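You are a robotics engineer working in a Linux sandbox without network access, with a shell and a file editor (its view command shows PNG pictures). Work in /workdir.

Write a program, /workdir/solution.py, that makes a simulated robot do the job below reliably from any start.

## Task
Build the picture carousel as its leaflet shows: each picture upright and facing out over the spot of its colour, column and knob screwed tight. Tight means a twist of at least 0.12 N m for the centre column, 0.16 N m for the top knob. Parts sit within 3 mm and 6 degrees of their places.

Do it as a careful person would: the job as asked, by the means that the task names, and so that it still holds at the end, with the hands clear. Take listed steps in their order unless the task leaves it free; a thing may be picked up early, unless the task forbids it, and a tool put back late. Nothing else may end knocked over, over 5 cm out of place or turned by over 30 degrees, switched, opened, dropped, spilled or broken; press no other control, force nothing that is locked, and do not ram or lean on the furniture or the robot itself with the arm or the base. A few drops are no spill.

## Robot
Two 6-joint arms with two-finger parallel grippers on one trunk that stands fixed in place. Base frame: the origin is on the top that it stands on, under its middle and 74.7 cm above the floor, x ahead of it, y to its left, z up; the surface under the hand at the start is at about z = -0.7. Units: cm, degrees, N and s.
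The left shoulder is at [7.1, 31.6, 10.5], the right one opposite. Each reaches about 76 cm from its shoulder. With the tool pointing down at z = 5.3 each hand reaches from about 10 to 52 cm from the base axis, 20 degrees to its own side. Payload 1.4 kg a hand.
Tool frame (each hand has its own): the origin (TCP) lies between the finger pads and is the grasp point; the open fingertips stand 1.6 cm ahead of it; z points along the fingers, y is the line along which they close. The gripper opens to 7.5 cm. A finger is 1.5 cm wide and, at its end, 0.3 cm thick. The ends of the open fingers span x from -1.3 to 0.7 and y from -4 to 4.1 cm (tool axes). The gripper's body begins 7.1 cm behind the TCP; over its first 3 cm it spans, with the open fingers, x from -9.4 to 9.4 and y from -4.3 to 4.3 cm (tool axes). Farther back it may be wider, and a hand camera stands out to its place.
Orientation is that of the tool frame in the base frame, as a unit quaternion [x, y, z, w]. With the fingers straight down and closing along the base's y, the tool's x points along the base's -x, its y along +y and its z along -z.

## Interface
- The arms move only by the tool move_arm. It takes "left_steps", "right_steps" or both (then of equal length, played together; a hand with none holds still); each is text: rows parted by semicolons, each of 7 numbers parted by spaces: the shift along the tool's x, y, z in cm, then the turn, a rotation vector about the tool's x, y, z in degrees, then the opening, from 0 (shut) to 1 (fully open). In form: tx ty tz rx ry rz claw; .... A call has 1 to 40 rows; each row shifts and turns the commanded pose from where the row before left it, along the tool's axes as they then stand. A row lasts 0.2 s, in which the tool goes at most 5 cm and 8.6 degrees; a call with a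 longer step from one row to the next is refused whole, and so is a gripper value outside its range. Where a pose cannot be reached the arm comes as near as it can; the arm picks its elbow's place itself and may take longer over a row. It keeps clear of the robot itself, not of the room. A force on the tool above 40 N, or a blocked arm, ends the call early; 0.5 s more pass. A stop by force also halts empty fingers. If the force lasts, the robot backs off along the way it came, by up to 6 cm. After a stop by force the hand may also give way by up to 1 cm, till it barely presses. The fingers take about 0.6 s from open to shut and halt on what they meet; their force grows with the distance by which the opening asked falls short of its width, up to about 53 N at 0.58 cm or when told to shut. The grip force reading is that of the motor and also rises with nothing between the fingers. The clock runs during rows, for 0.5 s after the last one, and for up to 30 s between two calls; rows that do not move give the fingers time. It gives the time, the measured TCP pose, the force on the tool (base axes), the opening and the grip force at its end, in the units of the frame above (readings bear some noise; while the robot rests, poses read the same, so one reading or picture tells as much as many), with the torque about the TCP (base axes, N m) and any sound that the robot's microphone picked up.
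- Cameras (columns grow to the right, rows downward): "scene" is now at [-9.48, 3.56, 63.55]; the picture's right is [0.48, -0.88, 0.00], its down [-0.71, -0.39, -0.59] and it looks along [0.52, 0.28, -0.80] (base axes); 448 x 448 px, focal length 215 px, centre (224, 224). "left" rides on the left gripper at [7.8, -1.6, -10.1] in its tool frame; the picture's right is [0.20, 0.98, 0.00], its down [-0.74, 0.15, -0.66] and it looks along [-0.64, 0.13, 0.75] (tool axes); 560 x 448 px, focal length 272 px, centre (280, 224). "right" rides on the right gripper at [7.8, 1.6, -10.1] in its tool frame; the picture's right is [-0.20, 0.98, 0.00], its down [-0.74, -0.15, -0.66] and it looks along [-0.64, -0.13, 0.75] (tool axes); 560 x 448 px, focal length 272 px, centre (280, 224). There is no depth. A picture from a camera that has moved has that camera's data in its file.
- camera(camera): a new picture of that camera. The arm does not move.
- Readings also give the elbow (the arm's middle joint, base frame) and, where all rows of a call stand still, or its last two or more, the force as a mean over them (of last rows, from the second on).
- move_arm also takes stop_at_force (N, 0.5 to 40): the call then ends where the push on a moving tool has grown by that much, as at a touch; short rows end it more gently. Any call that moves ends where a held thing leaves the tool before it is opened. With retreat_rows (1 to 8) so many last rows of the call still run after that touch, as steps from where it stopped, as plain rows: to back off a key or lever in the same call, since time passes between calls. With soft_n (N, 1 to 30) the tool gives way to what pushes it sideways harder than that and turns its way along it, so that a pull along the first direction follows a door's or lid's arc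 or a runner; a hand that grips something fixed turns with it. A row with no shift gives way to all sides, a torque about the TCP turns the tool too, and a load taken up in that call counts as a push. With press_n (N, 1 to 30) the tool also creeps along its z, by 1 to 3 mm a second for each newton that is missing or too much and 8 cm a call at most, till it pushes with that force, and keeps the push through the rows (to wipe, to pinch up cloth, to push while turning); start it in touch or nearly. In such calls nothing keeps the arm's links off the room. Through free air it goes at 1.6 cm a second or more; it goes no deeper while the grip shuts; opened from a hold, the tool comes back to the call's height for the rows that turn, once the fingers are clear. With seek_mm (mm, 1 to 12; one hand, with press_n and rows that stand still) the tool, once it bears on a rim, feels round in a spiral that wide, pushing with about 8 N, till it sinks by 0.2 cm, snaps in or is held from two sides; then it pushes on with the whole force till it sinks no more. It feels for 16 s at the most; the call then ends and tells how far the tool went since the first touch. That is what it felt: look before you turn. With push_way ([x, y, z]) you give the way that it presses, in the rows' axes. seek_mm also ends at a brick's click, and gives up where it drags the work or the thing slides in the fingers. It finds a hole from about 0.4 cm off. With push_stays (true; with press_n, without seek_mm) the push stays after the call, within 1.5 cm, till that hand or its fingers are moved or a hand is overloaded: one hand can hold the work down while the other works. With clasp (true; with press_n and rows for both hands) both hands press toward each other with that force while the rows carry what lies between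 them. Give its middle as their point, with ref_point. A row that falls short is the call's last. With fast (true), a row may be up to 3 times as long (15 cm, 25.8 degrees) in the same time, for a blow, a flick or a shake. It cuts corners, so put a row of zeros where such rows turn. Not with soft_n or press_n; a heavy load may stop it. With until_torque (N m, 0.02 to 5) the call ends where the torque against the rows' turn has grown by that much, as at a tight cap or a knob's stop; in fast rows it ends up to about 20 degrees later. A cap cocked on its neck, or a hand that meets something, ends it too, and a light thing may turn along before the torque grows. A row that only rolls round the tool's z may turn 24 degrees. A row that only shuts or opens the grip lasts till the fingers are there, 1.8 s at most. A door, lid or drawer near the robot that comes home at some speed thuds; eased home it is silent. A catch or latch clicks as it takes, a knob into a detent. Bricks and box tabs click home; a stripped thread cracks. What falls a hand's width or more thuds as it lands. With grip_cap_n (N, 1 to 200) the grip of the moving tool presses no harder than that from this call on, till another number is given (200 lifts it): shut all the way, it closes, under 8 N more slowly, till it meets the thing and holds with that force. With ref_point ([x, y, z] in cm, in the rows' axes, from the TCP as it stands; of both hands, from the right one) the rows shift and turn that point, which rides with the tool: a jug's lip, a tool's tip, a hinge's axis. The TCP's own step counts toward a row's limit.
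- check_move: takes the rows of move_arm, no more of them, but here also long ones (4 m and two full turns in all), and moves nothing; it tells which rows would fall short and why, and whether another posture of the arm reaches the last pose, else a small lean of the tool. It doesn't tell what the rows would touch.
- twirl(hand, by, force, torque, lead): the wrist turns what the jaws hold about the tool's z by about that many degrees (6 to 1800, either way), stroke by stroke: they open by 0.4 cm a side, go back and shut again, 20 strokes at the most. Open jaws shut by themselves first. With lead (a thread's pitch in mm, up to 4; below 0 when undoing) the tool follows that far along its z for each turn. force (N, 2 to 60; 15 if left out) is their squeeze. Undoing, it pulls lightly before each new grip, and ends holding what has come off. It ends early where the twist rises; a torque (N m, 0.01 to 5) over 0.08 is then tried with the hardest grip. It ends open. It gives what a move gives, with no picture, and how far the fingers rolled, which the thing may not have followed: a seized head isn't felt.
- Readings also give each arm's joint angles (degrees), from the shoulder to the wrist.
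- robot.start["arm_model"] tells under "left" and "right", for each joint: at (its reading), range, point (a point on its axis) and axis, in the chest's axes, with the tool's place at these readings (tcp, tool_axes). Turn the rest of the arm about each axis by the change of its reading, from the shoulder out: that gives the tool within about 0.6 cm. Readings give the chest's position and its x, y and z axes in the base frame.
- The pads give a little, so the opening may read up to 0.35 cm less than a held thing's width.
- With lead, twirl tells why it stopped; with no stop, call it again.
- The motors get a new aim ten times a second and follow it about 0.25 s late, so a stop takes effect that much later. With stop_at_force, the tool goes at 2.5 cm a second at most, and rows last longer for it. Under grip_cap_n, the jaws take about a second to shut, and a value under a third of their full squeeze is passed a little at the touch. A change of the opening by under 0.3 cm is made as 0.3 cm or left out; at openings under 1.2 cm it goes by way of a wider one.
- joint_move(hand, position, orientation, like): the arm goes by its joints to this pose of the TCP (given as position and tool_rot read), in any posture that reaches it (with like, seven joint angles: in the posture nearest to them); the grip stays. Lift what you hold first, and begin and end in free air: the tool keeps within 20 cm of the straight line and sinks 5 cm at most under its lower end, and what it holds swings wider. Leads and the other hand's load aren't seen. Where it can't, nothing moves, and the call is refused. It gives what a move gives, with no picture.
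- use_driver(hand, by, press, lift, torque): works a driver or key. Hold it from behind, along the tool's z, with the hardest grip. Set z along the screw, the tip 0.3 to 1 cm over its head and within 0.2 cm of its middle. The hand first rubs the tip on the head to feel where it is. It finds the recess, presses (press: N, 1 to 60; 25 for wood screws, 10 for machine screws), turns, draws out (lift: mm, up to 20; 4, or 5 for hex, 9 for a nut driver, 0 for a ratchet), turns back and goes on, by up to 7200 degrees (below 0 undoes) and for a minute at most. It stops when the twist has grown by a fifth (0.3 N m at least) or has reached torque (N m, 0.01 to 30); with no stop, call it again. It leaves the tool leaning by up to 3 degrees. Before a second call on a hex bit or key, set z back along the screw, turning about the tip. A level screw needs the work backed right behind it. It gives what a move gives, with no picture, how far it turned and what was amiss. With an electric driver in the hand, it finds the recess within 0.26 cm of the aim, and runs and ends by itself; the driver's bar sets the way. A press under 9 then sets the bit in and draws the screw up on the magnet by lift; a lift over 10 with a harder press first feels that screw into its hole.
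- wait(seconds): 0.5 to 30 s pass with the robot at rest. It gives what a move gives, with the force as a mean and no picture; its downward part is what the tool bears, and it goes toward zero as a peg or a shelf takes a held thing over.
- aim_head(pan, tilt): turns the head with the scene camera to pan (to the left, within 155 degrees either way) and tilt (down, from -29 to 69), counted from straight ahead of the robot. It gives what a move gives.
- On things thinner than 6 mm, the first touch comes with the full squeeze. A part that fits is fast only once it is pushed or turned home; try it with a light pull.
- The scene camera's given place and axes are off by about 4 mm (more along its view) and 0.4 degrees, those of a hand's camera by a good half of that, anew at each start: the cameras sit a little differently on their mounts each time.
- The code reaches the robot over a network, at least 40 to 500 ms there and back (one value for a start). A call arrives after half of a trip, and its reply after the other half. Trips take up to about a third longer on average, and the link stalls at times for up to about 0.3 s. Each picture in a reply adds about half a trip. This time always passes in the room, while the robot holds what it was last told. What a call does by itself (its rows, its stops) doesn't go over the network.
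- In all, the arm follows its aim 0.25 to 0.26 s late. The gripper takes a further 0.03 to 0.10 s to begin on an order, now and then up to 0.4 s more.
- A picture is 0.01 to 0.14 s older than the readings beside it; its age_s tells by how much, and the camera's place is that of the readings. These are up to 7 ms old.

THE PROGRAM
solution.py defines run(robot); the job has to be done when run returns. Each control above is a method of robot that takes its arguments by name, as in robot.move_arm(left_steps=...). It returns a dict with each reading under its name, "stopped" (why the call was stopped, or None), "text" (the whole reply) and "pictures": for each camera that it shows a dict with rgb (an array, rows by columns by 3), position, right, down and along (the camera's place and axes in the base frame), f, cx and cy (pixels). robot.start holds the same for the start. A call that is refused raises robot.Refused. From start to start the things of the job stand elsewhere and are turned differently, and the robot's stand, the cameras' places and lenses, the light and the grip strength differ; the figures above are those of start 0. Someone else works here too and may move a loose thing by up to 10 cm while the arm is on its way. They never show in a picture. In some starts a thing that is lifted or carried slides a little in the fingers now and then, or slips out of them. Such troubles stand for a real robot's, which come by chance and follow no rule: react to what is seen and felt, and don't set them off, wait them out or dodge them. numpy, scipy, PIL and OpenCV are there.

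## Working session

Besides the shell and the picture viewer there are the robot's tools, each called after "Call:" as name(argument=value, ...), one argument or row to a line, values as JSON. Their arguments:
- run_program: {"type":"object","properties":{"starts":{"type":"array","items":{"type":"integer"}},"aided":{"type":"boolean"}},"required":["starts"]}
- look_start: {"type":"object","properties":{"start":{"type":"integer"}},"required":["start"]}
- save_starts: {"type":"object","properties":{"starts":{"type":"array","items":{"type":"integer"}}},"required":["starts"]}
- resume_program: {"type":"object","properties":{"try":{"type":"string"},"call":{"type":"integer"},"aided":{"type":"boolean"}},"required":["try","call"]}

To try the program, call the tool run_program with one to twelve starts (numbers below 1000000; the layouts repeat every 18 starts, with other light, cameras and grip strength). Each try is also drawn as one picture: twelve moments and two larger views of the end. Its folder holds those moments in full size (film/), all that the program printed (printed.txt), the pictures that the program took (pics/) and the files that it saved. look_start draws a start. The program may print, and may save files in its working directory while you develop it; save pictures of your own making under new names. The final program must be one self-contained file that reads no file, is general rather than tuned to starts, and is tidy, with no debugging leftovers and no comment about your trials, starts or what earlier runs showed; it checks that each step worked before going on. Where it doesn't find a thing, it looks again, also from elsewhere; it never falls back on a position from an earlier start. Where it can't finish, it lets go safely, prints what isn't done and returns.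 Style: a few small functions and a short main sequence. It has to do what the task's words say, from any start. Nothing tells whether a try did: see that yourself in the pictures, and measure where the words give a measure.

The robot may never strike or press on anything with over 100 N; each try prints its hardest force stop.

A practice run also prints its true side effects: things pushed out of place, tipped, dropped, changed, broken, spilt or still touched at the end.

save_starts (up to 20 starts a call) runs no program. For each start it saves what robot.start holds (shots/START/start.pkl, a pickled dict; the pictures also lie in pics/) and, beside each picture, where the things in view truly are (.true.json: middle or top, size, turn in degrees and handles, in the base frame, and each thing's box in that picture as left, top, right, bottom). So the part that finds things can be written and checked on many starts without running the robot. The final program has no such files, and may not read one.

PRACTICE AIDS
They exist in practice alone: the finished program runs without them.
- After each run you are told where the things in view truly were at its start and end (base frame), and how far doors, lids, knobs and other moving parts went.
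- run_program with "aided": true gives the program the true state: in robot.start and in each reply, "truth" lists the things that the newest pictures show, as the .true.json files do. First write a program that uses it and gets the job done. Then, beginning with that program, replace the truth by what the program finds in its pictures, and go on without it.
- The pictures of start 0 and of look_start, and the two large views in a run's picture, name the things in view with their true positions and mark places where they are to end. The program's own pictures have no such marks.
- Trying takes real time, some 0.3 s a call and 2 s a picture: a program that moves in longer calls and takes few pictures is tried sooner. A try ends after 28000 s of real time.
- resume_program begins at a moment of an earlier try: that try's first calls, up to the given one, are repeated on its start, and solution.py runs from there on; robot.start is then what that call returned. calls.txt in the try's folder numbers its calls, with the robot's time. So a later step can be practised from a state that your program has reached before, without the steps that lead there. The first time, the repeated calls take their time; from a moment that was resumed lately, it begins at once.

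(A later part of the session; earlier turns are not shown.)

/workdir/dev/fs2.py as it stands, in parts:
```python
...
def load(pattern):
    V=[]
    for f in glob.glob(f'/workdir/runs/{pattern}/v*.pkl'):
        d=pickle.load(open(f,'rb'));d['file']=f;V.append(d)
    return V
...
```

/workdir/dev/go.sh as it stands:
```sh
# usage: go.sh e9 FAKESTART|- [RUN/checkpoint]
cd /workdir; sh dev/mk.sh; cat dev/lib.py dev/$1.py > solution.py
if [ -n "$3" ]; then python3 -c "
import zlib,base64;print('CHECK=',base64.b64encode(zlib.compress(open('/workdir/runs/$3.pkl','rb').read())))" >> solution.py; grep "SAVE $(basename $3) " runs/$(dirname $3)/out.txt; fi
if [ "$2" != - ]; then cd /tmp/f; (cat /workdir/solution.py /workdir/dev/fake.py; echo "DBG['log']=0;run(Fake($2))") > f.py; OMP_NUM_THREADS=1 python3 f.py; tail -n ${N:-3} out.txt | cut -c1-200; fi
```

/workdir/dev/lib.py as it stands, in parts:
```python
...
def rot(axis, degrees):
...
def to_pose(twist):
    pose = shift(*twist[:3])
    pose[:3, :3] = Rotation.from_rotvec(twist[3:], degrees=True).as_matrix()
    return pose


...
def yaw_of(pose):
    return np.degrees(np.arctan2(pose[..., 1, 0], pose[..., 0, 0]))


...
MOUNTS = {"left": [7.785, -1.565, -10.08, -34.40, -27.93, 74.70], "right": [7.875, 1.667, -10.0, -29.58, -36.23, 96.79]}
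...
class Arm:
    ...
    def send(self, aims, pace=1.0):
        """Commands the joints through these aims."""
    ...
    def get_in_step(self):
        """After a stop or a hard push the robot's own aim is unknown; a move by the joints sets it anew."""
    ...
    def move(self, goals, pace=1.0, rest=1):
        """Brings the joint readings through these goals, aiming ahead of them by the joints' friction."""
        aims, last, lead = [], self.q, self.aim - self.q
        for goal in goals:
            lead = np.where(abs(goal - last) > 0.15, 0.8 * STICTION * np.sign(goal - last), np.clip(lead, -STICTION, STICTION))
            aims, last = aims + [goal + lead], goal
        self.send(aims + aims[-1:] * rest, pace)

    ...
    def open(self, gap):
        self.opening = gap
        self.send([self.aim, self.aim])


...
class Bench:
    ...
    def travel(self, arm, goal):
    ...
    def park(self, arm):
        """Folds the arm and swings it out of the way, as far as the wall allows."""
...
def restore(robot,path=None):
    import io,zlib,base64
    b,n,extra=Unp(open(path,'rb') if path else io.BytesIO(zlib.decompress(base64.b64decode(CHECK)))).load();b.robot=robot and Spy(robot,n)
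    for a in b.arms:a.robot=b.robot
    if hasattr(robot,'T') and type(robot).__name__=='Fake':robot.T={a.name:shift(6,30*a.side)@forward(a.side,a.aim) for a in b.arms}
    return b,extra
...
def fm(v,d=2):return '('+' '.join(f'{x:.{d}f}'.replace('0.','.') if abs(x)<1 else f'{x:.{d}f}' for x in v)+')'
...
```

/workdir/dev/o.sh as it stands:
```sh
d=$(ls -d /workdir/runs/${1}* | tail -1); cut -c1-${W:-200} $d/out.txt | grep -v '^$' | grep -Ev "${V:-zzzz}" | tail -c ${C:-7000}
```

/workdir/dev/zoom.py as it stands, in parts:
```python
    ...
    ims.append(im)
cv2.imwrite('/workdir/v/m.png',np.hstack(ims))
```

```bash
cd /workdir; cat > dev/k.sh <<'E'
# k.sh RUN FROM : key lines of the log
sed -n "/$2/,/${3:-zzzz}/p" /workdir/runs/$1/out.txt | grep -E 'TAKE|pad |hover|press|DEV|Try|TURNED|SYNC|colours|!|Trouble' | sed -E 's/^ *#([0-9]+).* pad/#\1 pad/; s/^ *#([0-9]+).* ERR(.*DEV)/#\1 ERR\2/; s/ t=[0-9.]+//; s/ \[.*\]//; s/ MOVED turntable \([^)]*\)/ T/g; s/ tilt 0( |$)/ /g; s/hover.*dip/dip/; s/(\([^)]*\)) \1 feel \1/\1/; s/\([^)]*\) \([^)]*\) (F -?[0-9]+) (\([^)]*\) \([-0-9 ]*\)) F -?[0-9]+/\2 \1/; s/ +/ /g' | tr '\n' ' ' | sed -E 's/TAKE/\n/g; s/ +/ /g' | cut -c1-${W:-600}
E
sh dev/k.sh 030_start7 'TAKE turnt'
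```

```text
 turntable call=123 left pitch 10 SYNC True (.7 -.1 .1 -.1 .1 .5) #44 pad 2.63 (-.14 .20) gap 2.7 dip (-.09 -.09 -.68) (1 1 -1) F 1 press (-.11 -.10 -.77) (1 1 -1) F 6 #51 ERR (-.09 -.00 .05) z 2.25 0 DEV (.00 -.00 -.00 .05 .03 -.03) 
 column call=158 left pitch 15 SYNC True (-.0 .1 -1.0 .8 .1 -.2) #54 pad 5.8 (.00 .30) gap 2.13 dip (.02 -.09 -.40) (0 1 4) F 0 press (.06 -.09 -.37) (0 1 4) F 3 s15/3/3:0.09 s25/26/22:0.09 s25/26/22:0.07 T -4 tilt 1 s25/26/21:0.07 s25/26/23:0.07 s25/26/22:0.09 s25/26/22:0.07 s25/26/22:0.04 T -4 tilt 1 T -102 s25/26/23:0.31 
 post call=225 left pitch 15 #62 pad 8.42 (-.01 -.05) gap 1.82 dip (-.05 -.04 -1.03) (-0 1 -1) F 2 press (-.06 -.15 -1.16) (-0 2 -1) F 6 #67 ERR (-.07 -.03 .07) z 0.75 0 DEV (-.03 .01 .07 .29 .04 1.05) 
 post call=251 left pitch 10 #70 pad 8.76 (-.16 .13) gap 1.82 dip (-.04 -.02 -1.01) (-0 0 0) F 1 T -1 tilt 4 press (.07 -.09 -1.11) (-0 0 0) F 6 T 0 #77 ERR (.08 .05 .04) z 0.75 0 DEV (-.03 .00 .04 .24 .09 1.62) 
 post call=287 left pitch 10 #80 pad 8.58 (-.18 -.01) gap 1.82 dip (-.02 -.09 -1.02) (-1 1 -0) F 1 press (.00 -.05 -1.08) (-1 0 -0) F 8 #85 ERR (-.00 .05 .04) z 0.75 0 DEV (.01 -.01 .04 .10 -.13 -1.04) 
 post call=309 left pitch 10 #88 pad 8.79 (-.06 -.16) gap 1.86 dip (.08 -.19 -.93) (-1 0 0) F 2 press (.22 -.21 -1.03) (-1 0 0) F 6 #93 ERR (-.07 .25 .33) z 0.75 0 DEV (.02 -.10 .33 1.52 .50 1.46) 
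 post call=335 left pitch 10 #96 pad 8.75 (.12 .08) gap 1.82 dip (-.07 .03 -1.02) (-0 1 -0) F 1 press (-.01 -.05 -1.11) (0 1 -0) F 6 #101 ERR (.03 .01 .05) z 0.75 0 DEV (-.01 .00 .05 .21 -.20 -.04) 
 post call=358 left pitch 10 #105 pad 8.83 (-.02 .10) gap 1.82 dip (.03 -.08 -.49) (-1 1 0) F 5 (.03 -.08 -.49) (.06 .00 -.59) (-0 0 0) F 5 press (.06 -.07 -.77) (-0 1 0) F 4 T 0 #110 ERR (-.01 .10 -.07) z 0.75 0 DEV (.00 -.03 -.07 -.03 .06 -.49) colours colours 
 column call=394 left pitch 10 #118 pad 5.51 (-.07 .19) gap 2.13 T 59 tilt 1 
 column call=411 right pitch 5 #122 pad 5.56 (-.30 .01) gap 2.09 T 58 TURNED 120 
 picture call=428 right pitch 15 #126 pad 7.18 (-.10 -.27) gap 0.19 dip (-.18 -.38 -.38) (-0 -1 1) F 5 (-.18 -.38 -.38) (.28 -.29 -.23) (-.42 -.31 -.30) (.24 -.26 -.26) (-.16 -.25 -.29) (-.02 -.05 -.20) (.23 -.62 -.30) (-.07 -.15 -.28) (.27 -.17 -.21) (-.51 -.07 -.29) T 1 (.65 .37 -1.24) (1 -2 -0) F 2 press (.20 -.00 -8.71) (0 -2 0) F 3 #131 ERR (-.01 .01 .17) z 1.85 0 DEV (.00 .00 .27 .17 .05 -1.14) 
 picture call=461 left pitch 20 #134 pad 7.41 (.03 .10) gap 0.23 dip (-.01 .03 -1.66) (-0 2 0) F -1 press (-.27 -.03 -8.68) (0 3 0) F 4 MOVED centre column (-33.1 -27.8 5.8) -32 #139 ERR (-.06 -.05 -.11) z 1.85 0 DEV (.00 .00 -.02 -.05 .07 -.50) 
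 column call=494 right pitch 5 #142 pad 5.44 (-.14 -.09) gap 2.13 T -48 MOVED red picture (3.9 2.5 -.2) -49 MOVED yellow picture (-.3 4.8 -.1) -49 MOVED centre column (.0 .2 .1) -49 tilt 1 
 column call=511 right pitch 5 #146 pad 5.51 (-.22 -.22) gap 2.13 T -48 tilt 1 MOVED red picture (4.4 -1.2 .0) -48 tilt 1 MOVED yellow picture (3.3 3.3 .0) -47 tilt 1 MOVED centre column (.0 .0 .0) -48 tilt 1 TURNED -100 
 picture call=527 right pitch 15 #150 pad 7.36 (-.01 -.04) gap 0.23 dip (-.12 -.04 -1.42) (-1 -3 -0) F -2 press (.16 -.20 -8.65) (-1 -3 0) F 2 #155 ERR (.05 .12 -.14) z 1.85 0 DEV (.00 -.00 -.04 .22 -.01 .51) 
 picture call=550 left pitch 35 #158 pad 7.35 (-.00 -.01) gap 0.23 dip (.04 .01 -1.54) (2 2 -0) F 0 press (-.12 -.04 -8.63) (2 2 -0) F 2 #163 ERR (-.03 -.00 -.08) z 1.85 0 DEV (.00 .00 .01 -.11 -.08 .04) 
 picture call=576 right pitch 15 SYNC True (.0 .1 -.2 1.0 -.1 -.1) #166 pad 7.44 (.08 .22) gap 0.23 dip (.02 .10 -1.61) (-1 3 0) F 0 press (-.06 .12 -8.51) (-1 4 1) F 2 #171 ERR (-.05 .03 .05) z 1.85 0 DEV (.00 .00 .15 -.09 -.11 -.37) 
 column call=601 right pitch 5 #174 pad 5.48 (-.26 .05) gap 2.09 T 77 tilt 1 MOVED red picture (-7.0 -.1 .1) 78 tilt 1 MOVED yellow picture (-3.5 -6.2 .1) 78 MOVED green picture (3.6 -6.3 -.1) 78 tilt 1 MOVED blue picture (7.2 .1 .0) 78 tilt 1 MOVED orange picture (3.8 6.1 -.1) 78 tilt 1 MOVED centre column (.1 -.2 -.1) 78 
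 column call=616 right pitch 5 #178 pad 5.4 (-.28 .24) gap 2.13 T 79 tilt 1 MOVED red picture (-1.6 -7.1 .0) 78 tilt 1 MOVED yellow picture (5.3 -5.0 .0) 78 tilt 1 MOVED green picture (6.8 2.1 -.1) 79 tilt 1 MOVED blue picture (1.5 6.9 -.1) 79 tilt 1 MOVED orange picture (-5.4 4.9 .1) 79 tilt 1 MOVED centre column (-.1 .0 .0) 79 TURNED 160 
 picture call=631 right pitch 15 #182 pad 7.32 (.12 -.13) gap 0.23 dip (-.04 .06 -1.62) (1 -3 -0) F -2 press (-.11 -.01 -7.50) (0 -2 -0) F 3 #187 ERR (-.38 -.26 -1.12) z 2.95 tilt 2 0 DEV (-.00 -.02 .08 .86 .00 -1.00) 
 roof call=655 left pitch 15 #191 pad 1.29 (-.09 -.02) gap 2.51 dip (.05 .09 -.41) (-1 0 2) F 3 (.05 .09 -.41) (.12 .07 -.36) MOVED blue picture (.2 -.1 -.2) -1 tilt 2 (.04 .01 -.37) (.14 .19 -.38) (.00 -.02 -.35) (.08 .42 -.72) (0 -0 -0) F -2 MOVED purple picture (.1 .2 -.4) 0 tilt 3 press (.20 .26 -3.13) (1 -1 -0) F 7 #197 ERR (-.04 -.13 -.70) z 11.25 tilt 1 0 DEV (-.01 .04 .10 -1.36 .54 -.42) 
 collar call=694 right pitch 10 SYNC True (.1 -.2 4.9 -.5 -.0 -.2) #200 pad 0.65 (-.07 .19) MOVED brass collar (.1 -.2 .0) 5 gap 1.94 dip (-.09 .11 -.43) (-0 1 0) F 4 (-.09 .11 -.43) (-.08 .06 -.33) (-.19 .09 -.31) (.06 .00 -.38) (-.12 -.04 -.37) (.08 .11 -.40) (-.06 -.04 -.34) (-.11 .25 -.38) (.13 -.10 -.39) (-.07 .07 -.36) MOVED red picture (.2 .2 .2) -1 tilt 3 MOVED yellow picture (.0 .2 .2) 0 tilt 2 MOVED orange picture (.3 .2 -.1) -1 tilt 5 MOVED purple picture (.2 .2 .1) 1 tilt 6 (.32 .02 -.32) MOVED red picture (-.2 -.2 -.2) 0 tilt 4 MOVED yellow picture (-.2 -.2 -.2) 0 tilt 2 MOVED pur
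 knob call=729 right pitch 15 #208 pad 1.17 (-.09 -.12) gap 2.55 dip (.11 .05 -.48) (-0 0 -0) F 1 press (.09 .08 -.48) (-0 0 -0) F 3 s10/3/2:0.08 MOVED brass collar (.0 .1 .0) -5 tilt 1 s19/32/26:0.15Trying again, since the knob is not in the fingers. #213 picture rack 0.74 (-.1 -.2 .4 -.1 -.0 -.0), turntable 0.51 (.7 .1 1.0 .1 -.2 -.7), post rack 0.73 (-1.4 -.5 1.5 -.0 .0 .1), tray 0.91 (-.0 .2 .3 .0 -.1 .3)Trying again, since the knob is out of reach. #214 picture rack 0.70 , turntable 0.51 (.6 .0 1.0 .1 -.2 .3), post rack 0.74 (-1.2 -.5 1.5 .0 -.0 .1), tray 0.91 Trying again, since the knob
```

```bash
cd /workdir; grep -A7 'TAKE column' runs/030_start1/out.txt | head -8 | cut -c1-250; echo; grep -A9 'TAKE roof' runs/030_start14/out.txt | cut -c1-220; echo; tail -n 14 runs/030_start48/out.txt | head -8| cut -c1-200; echo; grep -B14 'TAKE roof' runs/030_start10/out.txt | cut -c1-220
cat > dev/mm.py <<'E'
import sys,cv2,numpy as np
# mm.py COLS SCALE run:n ...
cols,sc=int(sys.argv[1]),float(sys.argv[2]);ims=[]
for a in sys.argv[3:]:
    if ':' in a:r,a=a.split(':')
    im=cv2.resize(cv2.imread(f'/workdir/runs/{r}/o{a}.jpg'),(int(560*sc),int(448*sc)),interpolation=cv2.INTER_AREA);cv2.putText(im,r[9:]+':'+a,(5,18),0,.6,(0,255,255),2);ims.append(im)
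while len(ims)%cols: ims.append(ims[0]*0)
cv2.imwrite('/workdir/v/m.png',np.vstack([np.hstack(ims[i:i+cols]) for i in range(0,len(ims),cols)]))
E
```

```text
TAKE column t=270.8 call=147 left pitch 10 [-13, 51, 46, 75, 92, 20] SYNC True (-.0 .0 -.7 .1 .0 .0)
  #52 column 0.81 (-.2 -.1 -.3 -.2 .2 .3) m4.7 m2.9 m1.5 m0.5
  #53 column 0.82  m0.4
  #54 column 0.75  pad 5.35 (-.14 -.05) gap 2.11
  #55 column 0.75 
  #56 turntable 0.83 , column 0.57 
  #57 turntable 0.82 , column 0.58  m2.5 m4.1 m0.3
  #58 turntable 0.83 , column 0.52  m0.6

TAKE roof t=1465.5 call=871 right pitch 20 [72, 52, 51, 60, 90, 3] SYNC True (.0 -.0 -1.9 -.1 .2 .1)
  #194 roof 0.88 (.1 -.1 -.3 .0 .4 -.5) m7.6 m3.3 m2.0 m1.6 m0.8
  #195 roof 0.86  m1.3 m1.7 m1.5 m0.5
  #196 roof 0.86  m0.4
  #197 roof 0.80  pad 1.35 (.02 -.01) MOVED carousel roof (-.2 -.2 .0) -18 tilt 0 gap 2.53
  #198 roof 0.28 NO 
  #199 turntable 0.39 , roof 0.28 NO Trying again, since the roof is not where it should be.

  #200 picture rack 0.80 (-.4 .1 .3 .0 .0 .1), turntable 0.49 , post rack 0.78 (-.4 .0 .6 .0 -.0 .1), tray 0.75 (-.5 .4 .7 -.0 -.1 1.2)
  #201 turntable 0.37 , roof 0.28 NO Trying again, since the roof is not where it should be.

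  #33 tray 0.69 , glide 0.80  pad 0.85 (-.01 .01) gap 1.24
  #34 glide 0.50 
  #35 foot 0.78 , glide 0.20 NO Trying again, since the glide is not where it should be.

  #36 picture rack 0.62 , turntable 0.59 (.0 .1 -.3 -.1 .0 -.2), roof 0.65 (.4 .3 -.4 .0 -.0 -.1), post rack 0.71 , foot 0.85 (.2 .4 -.6 -.0 .0 .4), tray 0.74 (-.5 -.4 .7 -.0 -.1 -.8), column 0.78 (5.
  #37 foot 0.75 , glide 0.23 NO Trying again, since the glide is not where it should be.

  #38 picture rack 0.62 , turntable 0.57 , roof 0.64 (.4 .4 -.4 .0 -.1 -.1), post rack 0.71 , foot 0.85 (.2 .5 -.7 -.0 .0 .5), tray 0.75 (-.4 -.2 .5 -.0 -.1 -.5), column 0.76 (2.9 7.7 -5.8 -.0 -.0 2.5

TAKE picture t=1091.5 call=612 right pitch 15 [23, 1, 113, 60, 75, -63]
  #181 picture rack 0.81 , picture 0.82  m2.0 m0.3
  #182 picture rack 0.83 , picture 0.84  m0.4
  #183 picture rack 0.83 , picture 0.81  pad 7.37 (.04 -.09) gap 0.22
  #184 picture 0.82 
  #185 turntable 0.53 , picture 0.80  ERR (-.03 -.18 .07) z 13.05 tilt 6 0
  #186 turntable 0.54 , picture 0.80  ERR (-.03 -.18 .06) z 13.05 tilt 6 0 m4.3 m1.1 m0.8
  #187 turntable 0.53 , picture 0.73  ERR (-.03 -.21 .08) z 11.05 tilt 1 0 m1.5 m1.1 m1.3 m1.3 m0.4
  #188 turntable 0.52 , picture 0.74  ERR (-.06 -.23 .05) z 11.15 tilt 1 0 m0.7
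   hover (.11 .03 .75) (0 1 -0) F 1 dip (-.04 -.07 -1.43) (-0 -4 -0) F -1 (-.04 -.07 -1.43) (-.04 -.07 -1.43) feel (-.04 -.07 -1.43) (-0 -4 -0) F -1
   press (-.04 -.12 -7.54) (-0 -3 -0) F 3
  #189 turntable 0.37 , picture 0.70 (.0 -.0 .1 .8 .1 -3.3) ERR (-.22 -.37 -.97) z 2.85 tilt 2 0 DEV (.00 -.01 .12 .84 .07 -3.26)
SAVE c642 call 642 t 1148.2

TAKE roof t=1148.2 call=642 left pitch 15 [-22, 5, 124, 39, 89, -2]
```

```bash
cd /workdir; grep -A12 'TAKE column' runs/030_start1/out.txt | sed -n 9,12p | cut -c1-900; python3 dev/mm.py 3 0.9 030_start10:188 189 030_start14:197 198 030_start48:35 030_start1:58
```

```text
   hover (-.01 .02 .81) (1 -1 -0) F -1 dip (.02 -.16 -.17) (-0 1 -0) F 3 (.02 -.16 -.17) (.09 -.17 -.17) (.06 -.13 -.22) (.06 -.13 -.22) feel (.06 -.13 -.22) (-0 -0 0) F 6
   press (.03 -.08 -.16) (0 -1 0) F 4 s15/3/6:0.05Trying again, since the column is not in the fingers.

  #59 picture rack 0.73 , turntable 0.67 (.1 .1 -.3 -.1 .0 -.3), roof 0.73 , post rack 0.54 (-.3 -.1 .4 -.1 -.1 -.3), tray 0.74 (-.7 .2 .7 .0 -.0 .4), column 0.38 (-7.7 3.6 1.6 -.0 -.0 -38.2)
```

View /workdir/v/m.png

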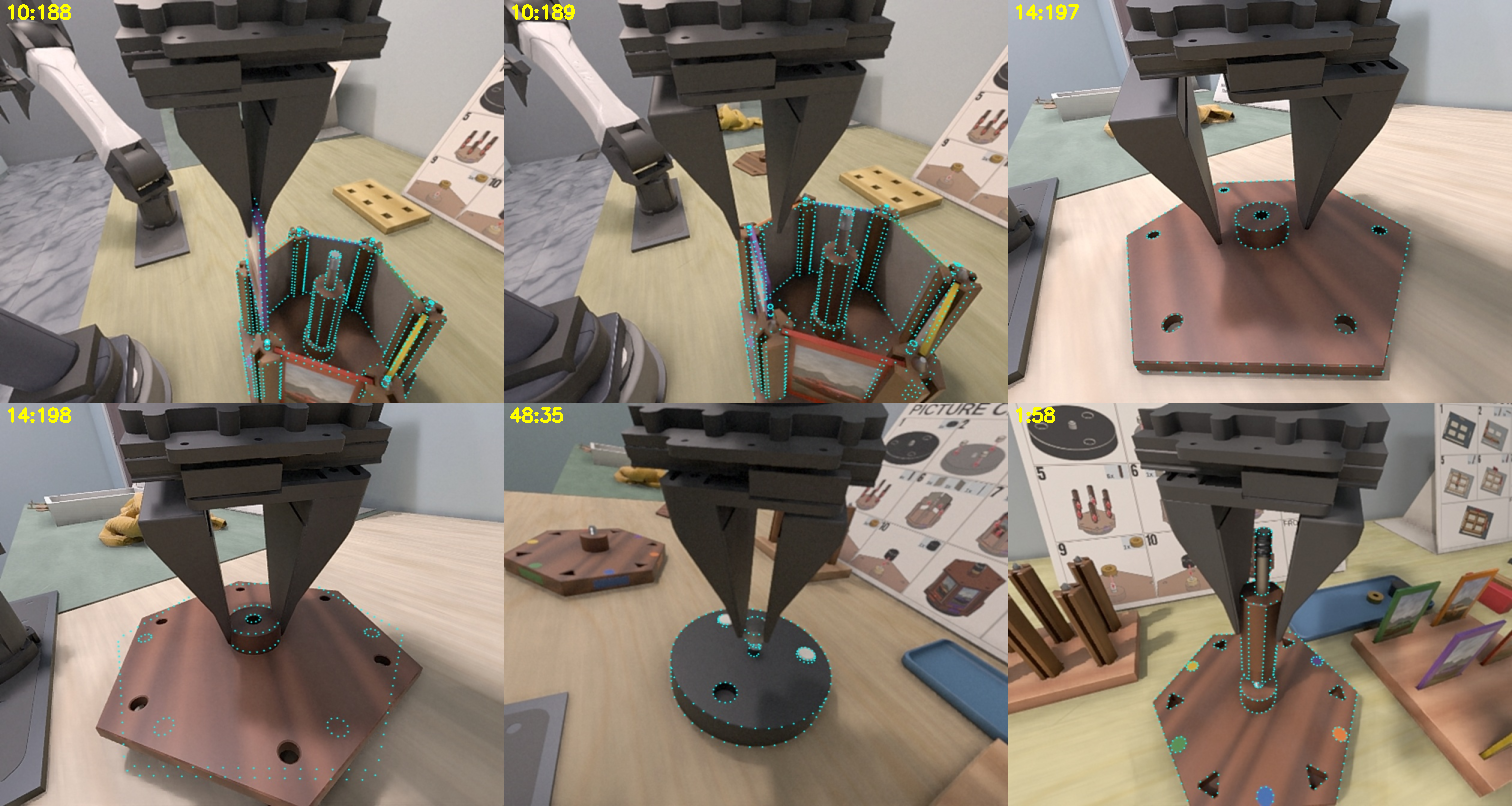

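```bash
cd /workdir; sh dev/k.sh 030_start10 'TAKE roof' | sed -E 's/ MOVED [a-z]+ [a-z]+ \([^)]*\) -?[0-9]+( tilt [0-9]+)?//g' | cut -c1-420; W=2000 sh dev/k.sh 030_start14 'colours' 'TAKE roof' | grep '^ pict' | cut -c1-300; grep -E 'turntable 0' runs/030_start10/out.txt | tail -22 | head -4 | cut -c1-60; cat > dev/raw.py <<'E'
import sys,pickle,cv2,numpy as np
# raw.py HALF SCALE run:n:x:y ... (x, y in the upright picture)
h,sc=int(sys.argv[1]),float(sys.argv[2]);ims=[]
for a in sys.argv[3:]:
    r,n,x,y=a.split(':');x,y=int(x),int(y);d=pickle.load(open(f'/workdir/runs/{r}/v{n}.pkl','rb'));im=np.pad(cv2.imdecode(d['png'],1)[::-1,::-1,::-1],((h,h),(h,h),(0,0)))
    ims.append(cv2.resize((255*(im[y:y+2*h,x:x+2*h]/255)**.6).astype(np.uint8),None,fx=sc,fy=sc,interpolation=cv2.INTER_CUBIC))
cv2.imwrite('/workdir/v/m.png',np.hstack(ims))
E
python3 dev/raw.py 110 2.3 030_start10:189:350:338 030_start7:187:330:338 030_start48:35:275:260
```

```text
 roof call=642 left pitch 15 #192 pad 1.5 (-.04 .01) gap 2.9 dip (.13 .04 -.07) (-0 -0 0) F 4 (.13 .04 -.07) (.16 .00 -.03) (.07 .06 -.07) (.15 .06 -.06) (-.02 .06 -.02) (.15 .07 -.06) (.06 -.14 -.03) (-.08 .15 -.03) (.03 -.14 -.05) (-.14 .10 -.06) (.23 .02 -.03) (-.33 -.18 -.05) (.50 .30 -.03) feel (.50 .30 -.03) (1 -1 -0) F -1 dip (.06 -.01 -.07) (-1 0 0) F 3 (.06 -.01 -.07) (.02 .03 -.05) (-.04 -.08 -.06) (.06 -.0
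 collar call=728 right pitch 10 #207 pad 0.67 (.03 .03) gap 1.93 dip (-.09 .15 -.08) (-0 0 -0) F 6 (-.09 .15 -.08) (-.03 .12 -.07) (-.11 .03 -.02) (.03 .07 -.02) (-.06 -.07 -.06) (-.03 .10 -.03) (-.01 -.02 -.06) (-.11 .12 .00) (.21 -.03 -.06) (-.16 .05 -.00) (.62 .25 -.03) (-.80 -.29 -.27) (.02 .13 -.87) feel (.02 .13 -.87) (0 1 -0) F -2 #212 ERR (.07 -.05 -.29
 knob call=770 right pitch 15 #215 pad 1.23 (-.13 -.07) gap 2.5 dip (.04 .08 -.21) (-0 -1 -0) F 3 press (.05 .07 -.19) (-0 -1 -0) F 4 s10/3/5:0.03 ! move_arm heard: thudTrying again, since the knob is not in the fingers. #220 picture rack 0.83 , turntable 0.58 (.3 -.2 .3 -.3 -.1 .1), post rack 0.85 (.2 .3 -.2 .0 -.0 -.5), tray 0.83 (-.3 .2 .6 -.1 -.1 .6)Trying again, since the knob is out of reach. #221 picture rack 
 picture call=575 right pitch 20 #125 pad 7.86 (-.06 .11) gap 0.19 dip (.12 .08 -1.22) (0 4 0) F 0 press (.07 .08 -8.58) (0 4 -0) F 2 #130 ERR (-.01 -.10 -.20) z 1.85 0 DEV (-.00 .00 -.10 .07 -.05 -.38) 
 picture call=620 right pitch 20 #137 pad 7.84 (-.20 .04) gap 0.19 dip (.13 -.09 -1.12) (0 3 0) F 1 press (-.10 -.05 -8.65) (0 3 0) F 3 #142 ERR (.04 .04 .02) z 1.85 0 DEV (.00 -.00 .12 .14 -.08 .04) 
 picture call=666 right pitch 20 #149 pad 7.96 (.09 .01) gap 0.22 dip (2.03 -.62 -.17) (-1 -1 -0) F 8 (2.03 -.62 -.17) T 0 (.17 .17 .03) (-.07 -.05 .01) T 0 tilt 4 (1.01 .28 .04) T 0 (.06 -.12 .05) (.27 .02 .04) (.53 -.08 .01) (-.35 .02 .05) (.97 -.20 .03) (-.09 -.00 .01) (.68 -.08 .08) (-.18 -.06 -
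 picture call=726 right pitch 20 #161 pad 7.76 (-.17 -.04) gap 0.19 dip (-.06 -.06 -1.32) (1 4 -0) F 0 press (.05 .06 -8.53) (1 5 0) F 2 #166 ERR (.01 -.07 -.16) z 1.85 0 DEV (-.00 .00 -.05 -.17 -.04 -.04) 
 picture call=780 right pitch 20 #174 pad 8.07 (.06 -.04) gap 0.19 dip (.09 .04 -1.26) (1 4 -0) F 1 press (-.08 .07 -8.47) (1 4 -0) F 2 #179 ERR (.12 .03 .02) z 1.85 0 DEV (-.00 .00 .12 -.19 .06 .26) 
 picture call=828 right pitch 20 #186 pad 7.79 (-.03 -.05) gap 0.22 dip (2.11 -.54 -.21) (-1 -1 0) F 8 (2.11 -.54 -.21) T 0 (.18 .21 .05) (.16 .07 .05) (.58 .21 .06) (.24 -.08 .02) (.24 .41 .05) (.44 -.19 .04) (-.53 .21 .03) T 1 tilt 4 (1.28 -.18 -.02) T 0 (.09 .12 .02) (.70 .10 .03) (.05 .13 .03) (
  #189 turntable 0.37 , picture 0.70 (.0 -.0 .1 .8 .1 -3.3) 
  #194 turntable 0.47 , roof 0.76  ERR (.02 -.05 .05) z 18.0
  #195 turntable 0.41 (-.5 .0 -.0 -.1 .3 -2.1), roof 0.75  E
  #196 turntable 0.45 (-.2 .2 .0 .1 -.1 .3), roof 0.77  ERR 
```

View /workdir/v/m.png

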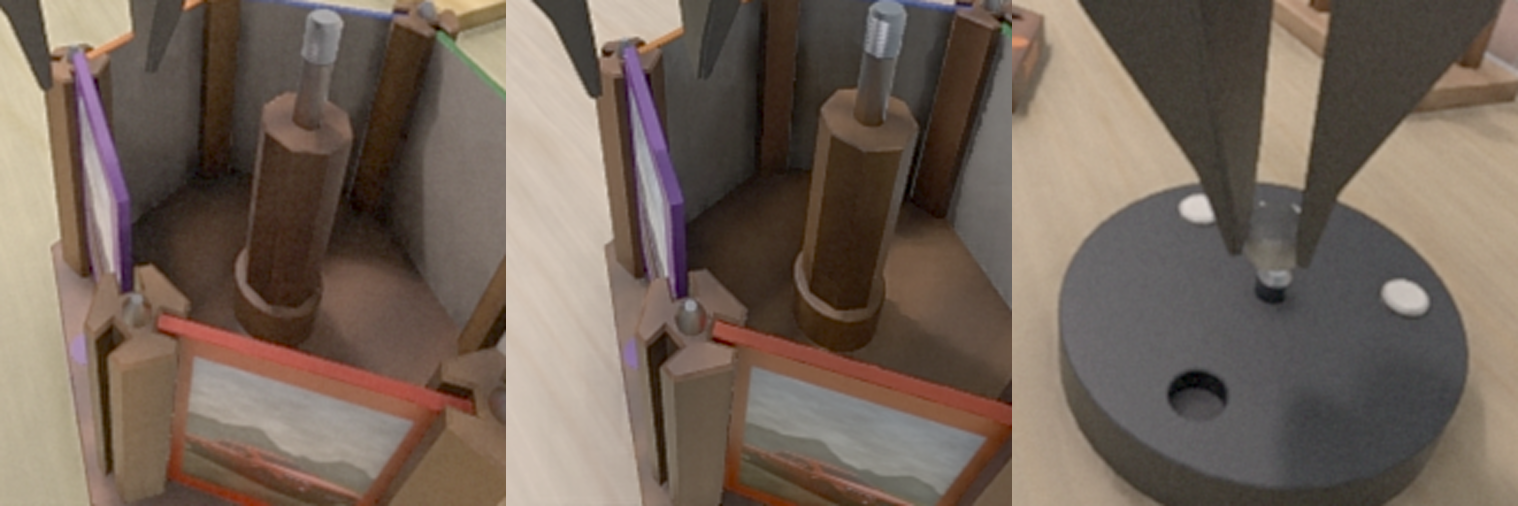

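```bash
cd /workdir/dev; python3 - <<'E'
from lib import *
for r,n,h in ((14,197,'right'),(7,191,'left'),(7,192,'left'),(10,192,'left')):
    d=pickle.load(open(f'/workdir/runs/030_start{r}/v{n}.pkl','rb'));P=[p[1] for p in d['parts'] if p[0]=='roof'][0]
    print(r,yaw_of(inv(P)@d['C']@inv(to_pose(MOUNTS[h]))@rot('z',90))%60)
E
grep -B3 'dip (2.03' ../runs/030_start14/out.txt | cut -c1-200; grep 'call=666' ../runs/030_start14/out.txt
cat > e15.py <<'E'

def probe(a,tag):
    m=a.aim.copy();r=[]
    for s in (1,-1):
        a.send([m-3.5*s,m,m],.5);r.append(m-a.q)
    print('\n',tag,fm((r[0]+r[1])/2),fm((r[0]-r[1])/2,1),end='')
@guarded
def run(robot):
    b,_=restore(robot);a=b.arms[1];q0=np.array([10,10,85,60,90,10.])
    b.travel(a,q0);a.get_in_step();probe(a,'fresh');probe(a,'again')
    for k in range(10):a.send([a.aim]*2)
    probe(a,'idle')
    for k in range(3):a.open(0);a.open(4)
    probe(a,'grip')
    b.park(a);b.travel(a,q0);probe(a,'park');a.get_in_step()
    for k in range(4):a.move([q0+[0,0,0,0,0,90]],2);a.move([q0-[0,0,0,0,0,90],q0],3)
    probe(a,'twist');a.get_in_step()
    for k in range(4):a.move([q0+[60,-20,0,0,0,0]],1);a.move([q0],1.6)
    probe(a,'swing');a.get_in_step()
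    for k in range(4):a.send([np.r_[q0[:3],87.5,q0[4:]]]);a.move([q0],1)
    probe(a,'q4')
E
cd ..; sh dev/go.sh e15 - 026_start14/c148
```

```text
14 13.749282839002177
7 30.758836201021325
7 30.676139534279116
10 59.114745161073955
  #151 turntable 0.67 , picture 0.89  ERR (-.05 .02 -.07) z 13.25 tilt 8 0
  #152 turntable 0.67 , picture 0.88  ERR (-.04 .01 -.07) z 13.25 tilt 8 0 m7.2 m3.9 m1.7 m0.7
  #153 turntable 0.66 , picture 0.92  ERR (-.01 -.07 -.06) z 11.45 tilt 3 0 m1.0
   hover (-.17 .14 .95) (-1 -3 0) F -1 MOVED turntable (.5 -.1 .6) 0 tilt 9 dip (2.03 -.62 -.17) (-1 -1 -0) F 8 (2.03 -.62 -.17) MOVED turntable (-.5 .1 -.6) 0 tilt 0 (.17 .17 .03) (-.07 -.05 .01) MOV
TAKE picture t=1116.8 call=666 right pitch 20 [-4, 15, 97, 69, 110, 81]
SAVE c148 call 148 t 259.2
```

Call:
resume_program(
  try="026_start14",
  call=148,
)

```text
start 14: the program ran to its end; ended at 338 s after 43 calls; force stops 0; side effects: none; picture: runs/031_start14/film.png
truly, at the start (base frame, cm): carousel foot middle [22.2, -20.5, 1.1], turned -7.0 degrees; nylon glide middle [47.1, -31.0, 0.6], turned 86.0 degrees; nylon glide middle [46.8, -34.6, 0.6], turned 86.0 degrees; nylon glide middle [46.5, -38.2, 0.6], turned 86.0 degrees; turntable middle [22.1, -0.3, 1.9], turned -90.0 degrees; grooved post middle [42.0, 6.1, 5.4], turned -55.0 degrees; grooved post middle [42.3, 1.4, 5.4], turned -55.0 degrees; grooved post middle [42.7, -3.4, 5.4], turned -55.0 degrees; grooved post middle [46.7, 6.5, 5.4], turned -55.0 degrees; grooved post middle [47.1, 1.7, 5.4], turned -55.0 degrees; grooved post middle [47.5, -3.0, 5.4], turned -55.0 degrees; small red picture middle [32.9, -44.0, 4.3], turned -85.0 degrees; small yellow picture middle [26.0, -35.7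, 4.3], turned -85.0 degrees; small green picture middle [38.3, -34.7, 4.3], turned -85.0 degrees; small orange picture middle [39.0, -43.5, 4.3], turned -85.0 degrees; small purple picture middle [32.1, -35.2, 4.3], turned -85.0 degrees
truly, at the end (base frame, cm): carousel foot middle [22.2, -20.5, 1.1], turned -7.0 degrees; turntable middle [22.2, -20.5, 4.1], turned -130.0 degrees; grooved post middle [42.3, 1.4, 5.4], turned -55.0 degrees; grooved post middle [42.7, -3.4, 5.4], turned -55.0 degrees; grooved post middle [46.7, 6.5, 5.4], turned -55.0 degrees; grooved post middle [47.1, 1.7, 5.4], turned -55.0 degrees; grooved post middle [47.5, -3.0, 5.4], turned -55.0 degrees; small red picture middle [32.9, -44.0, 4.3], turned -85.0 degrees; small yellow picture middle [26.0, -35.7, 4.3], turned -85.0 degrees; small green picture middle [38.3, -34.7, 4.3], turned -85.0 degrees; small blue picture middle [26.7, -44.5, 4.3], turned -85.0 degrees; small orange picture middle [39.0, -43.5, 4.3], turned -85.0 degrees; small purple picture middle [32.1, -35.2, 4.3], turned -85.0 degrees; carousel roof middle [21.2, 20.1, 0.5], turned -96.0 degrees; brass collar middle [46.3, -42.0, 0.5], turned 86.0 degrees; top knob middle [46.0, -46.3, 1.0], turned -94.0 degrees
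```

```bash
cd /workdir; W=420 C=9000 sh dev/o.sh
```

```text
 fresh (-.03 -.13 -.02 -.21 .01 .01) (.2 .8 1.1 .9 .7 .7)
 again (-.12 -.08 -.34 .11 -.04 -.08) (.3 .8 1.2 .8 .7 .8)
 idle (-.02 .06 -.39 .13 -.04 .14) (.5 1.1 .9 .8 .8 1.0)
 grip (.06 .01 -.41 .05 .11 .07) (.4 1.0 .9 1.0 .7 .9)
 park (.13 -.02 -.24 -.22 -.02 .10) (.4 .8 1.4 .6 .8 .9)
 twist (.08 -.03 -.57 .04 .05 -.02) (.3 1.1 .8 .9 .6 .8)
   ! move_arm right hand out of reach, approached as far as the arm can: row 7 (row 7: the arm would meet the other arm; short by 3.1 cm and 5.0 degrees)
   ! move_arm the left forearm leant on something, up to 5 N<run_path>.Trouble: the right arm was stopped
```

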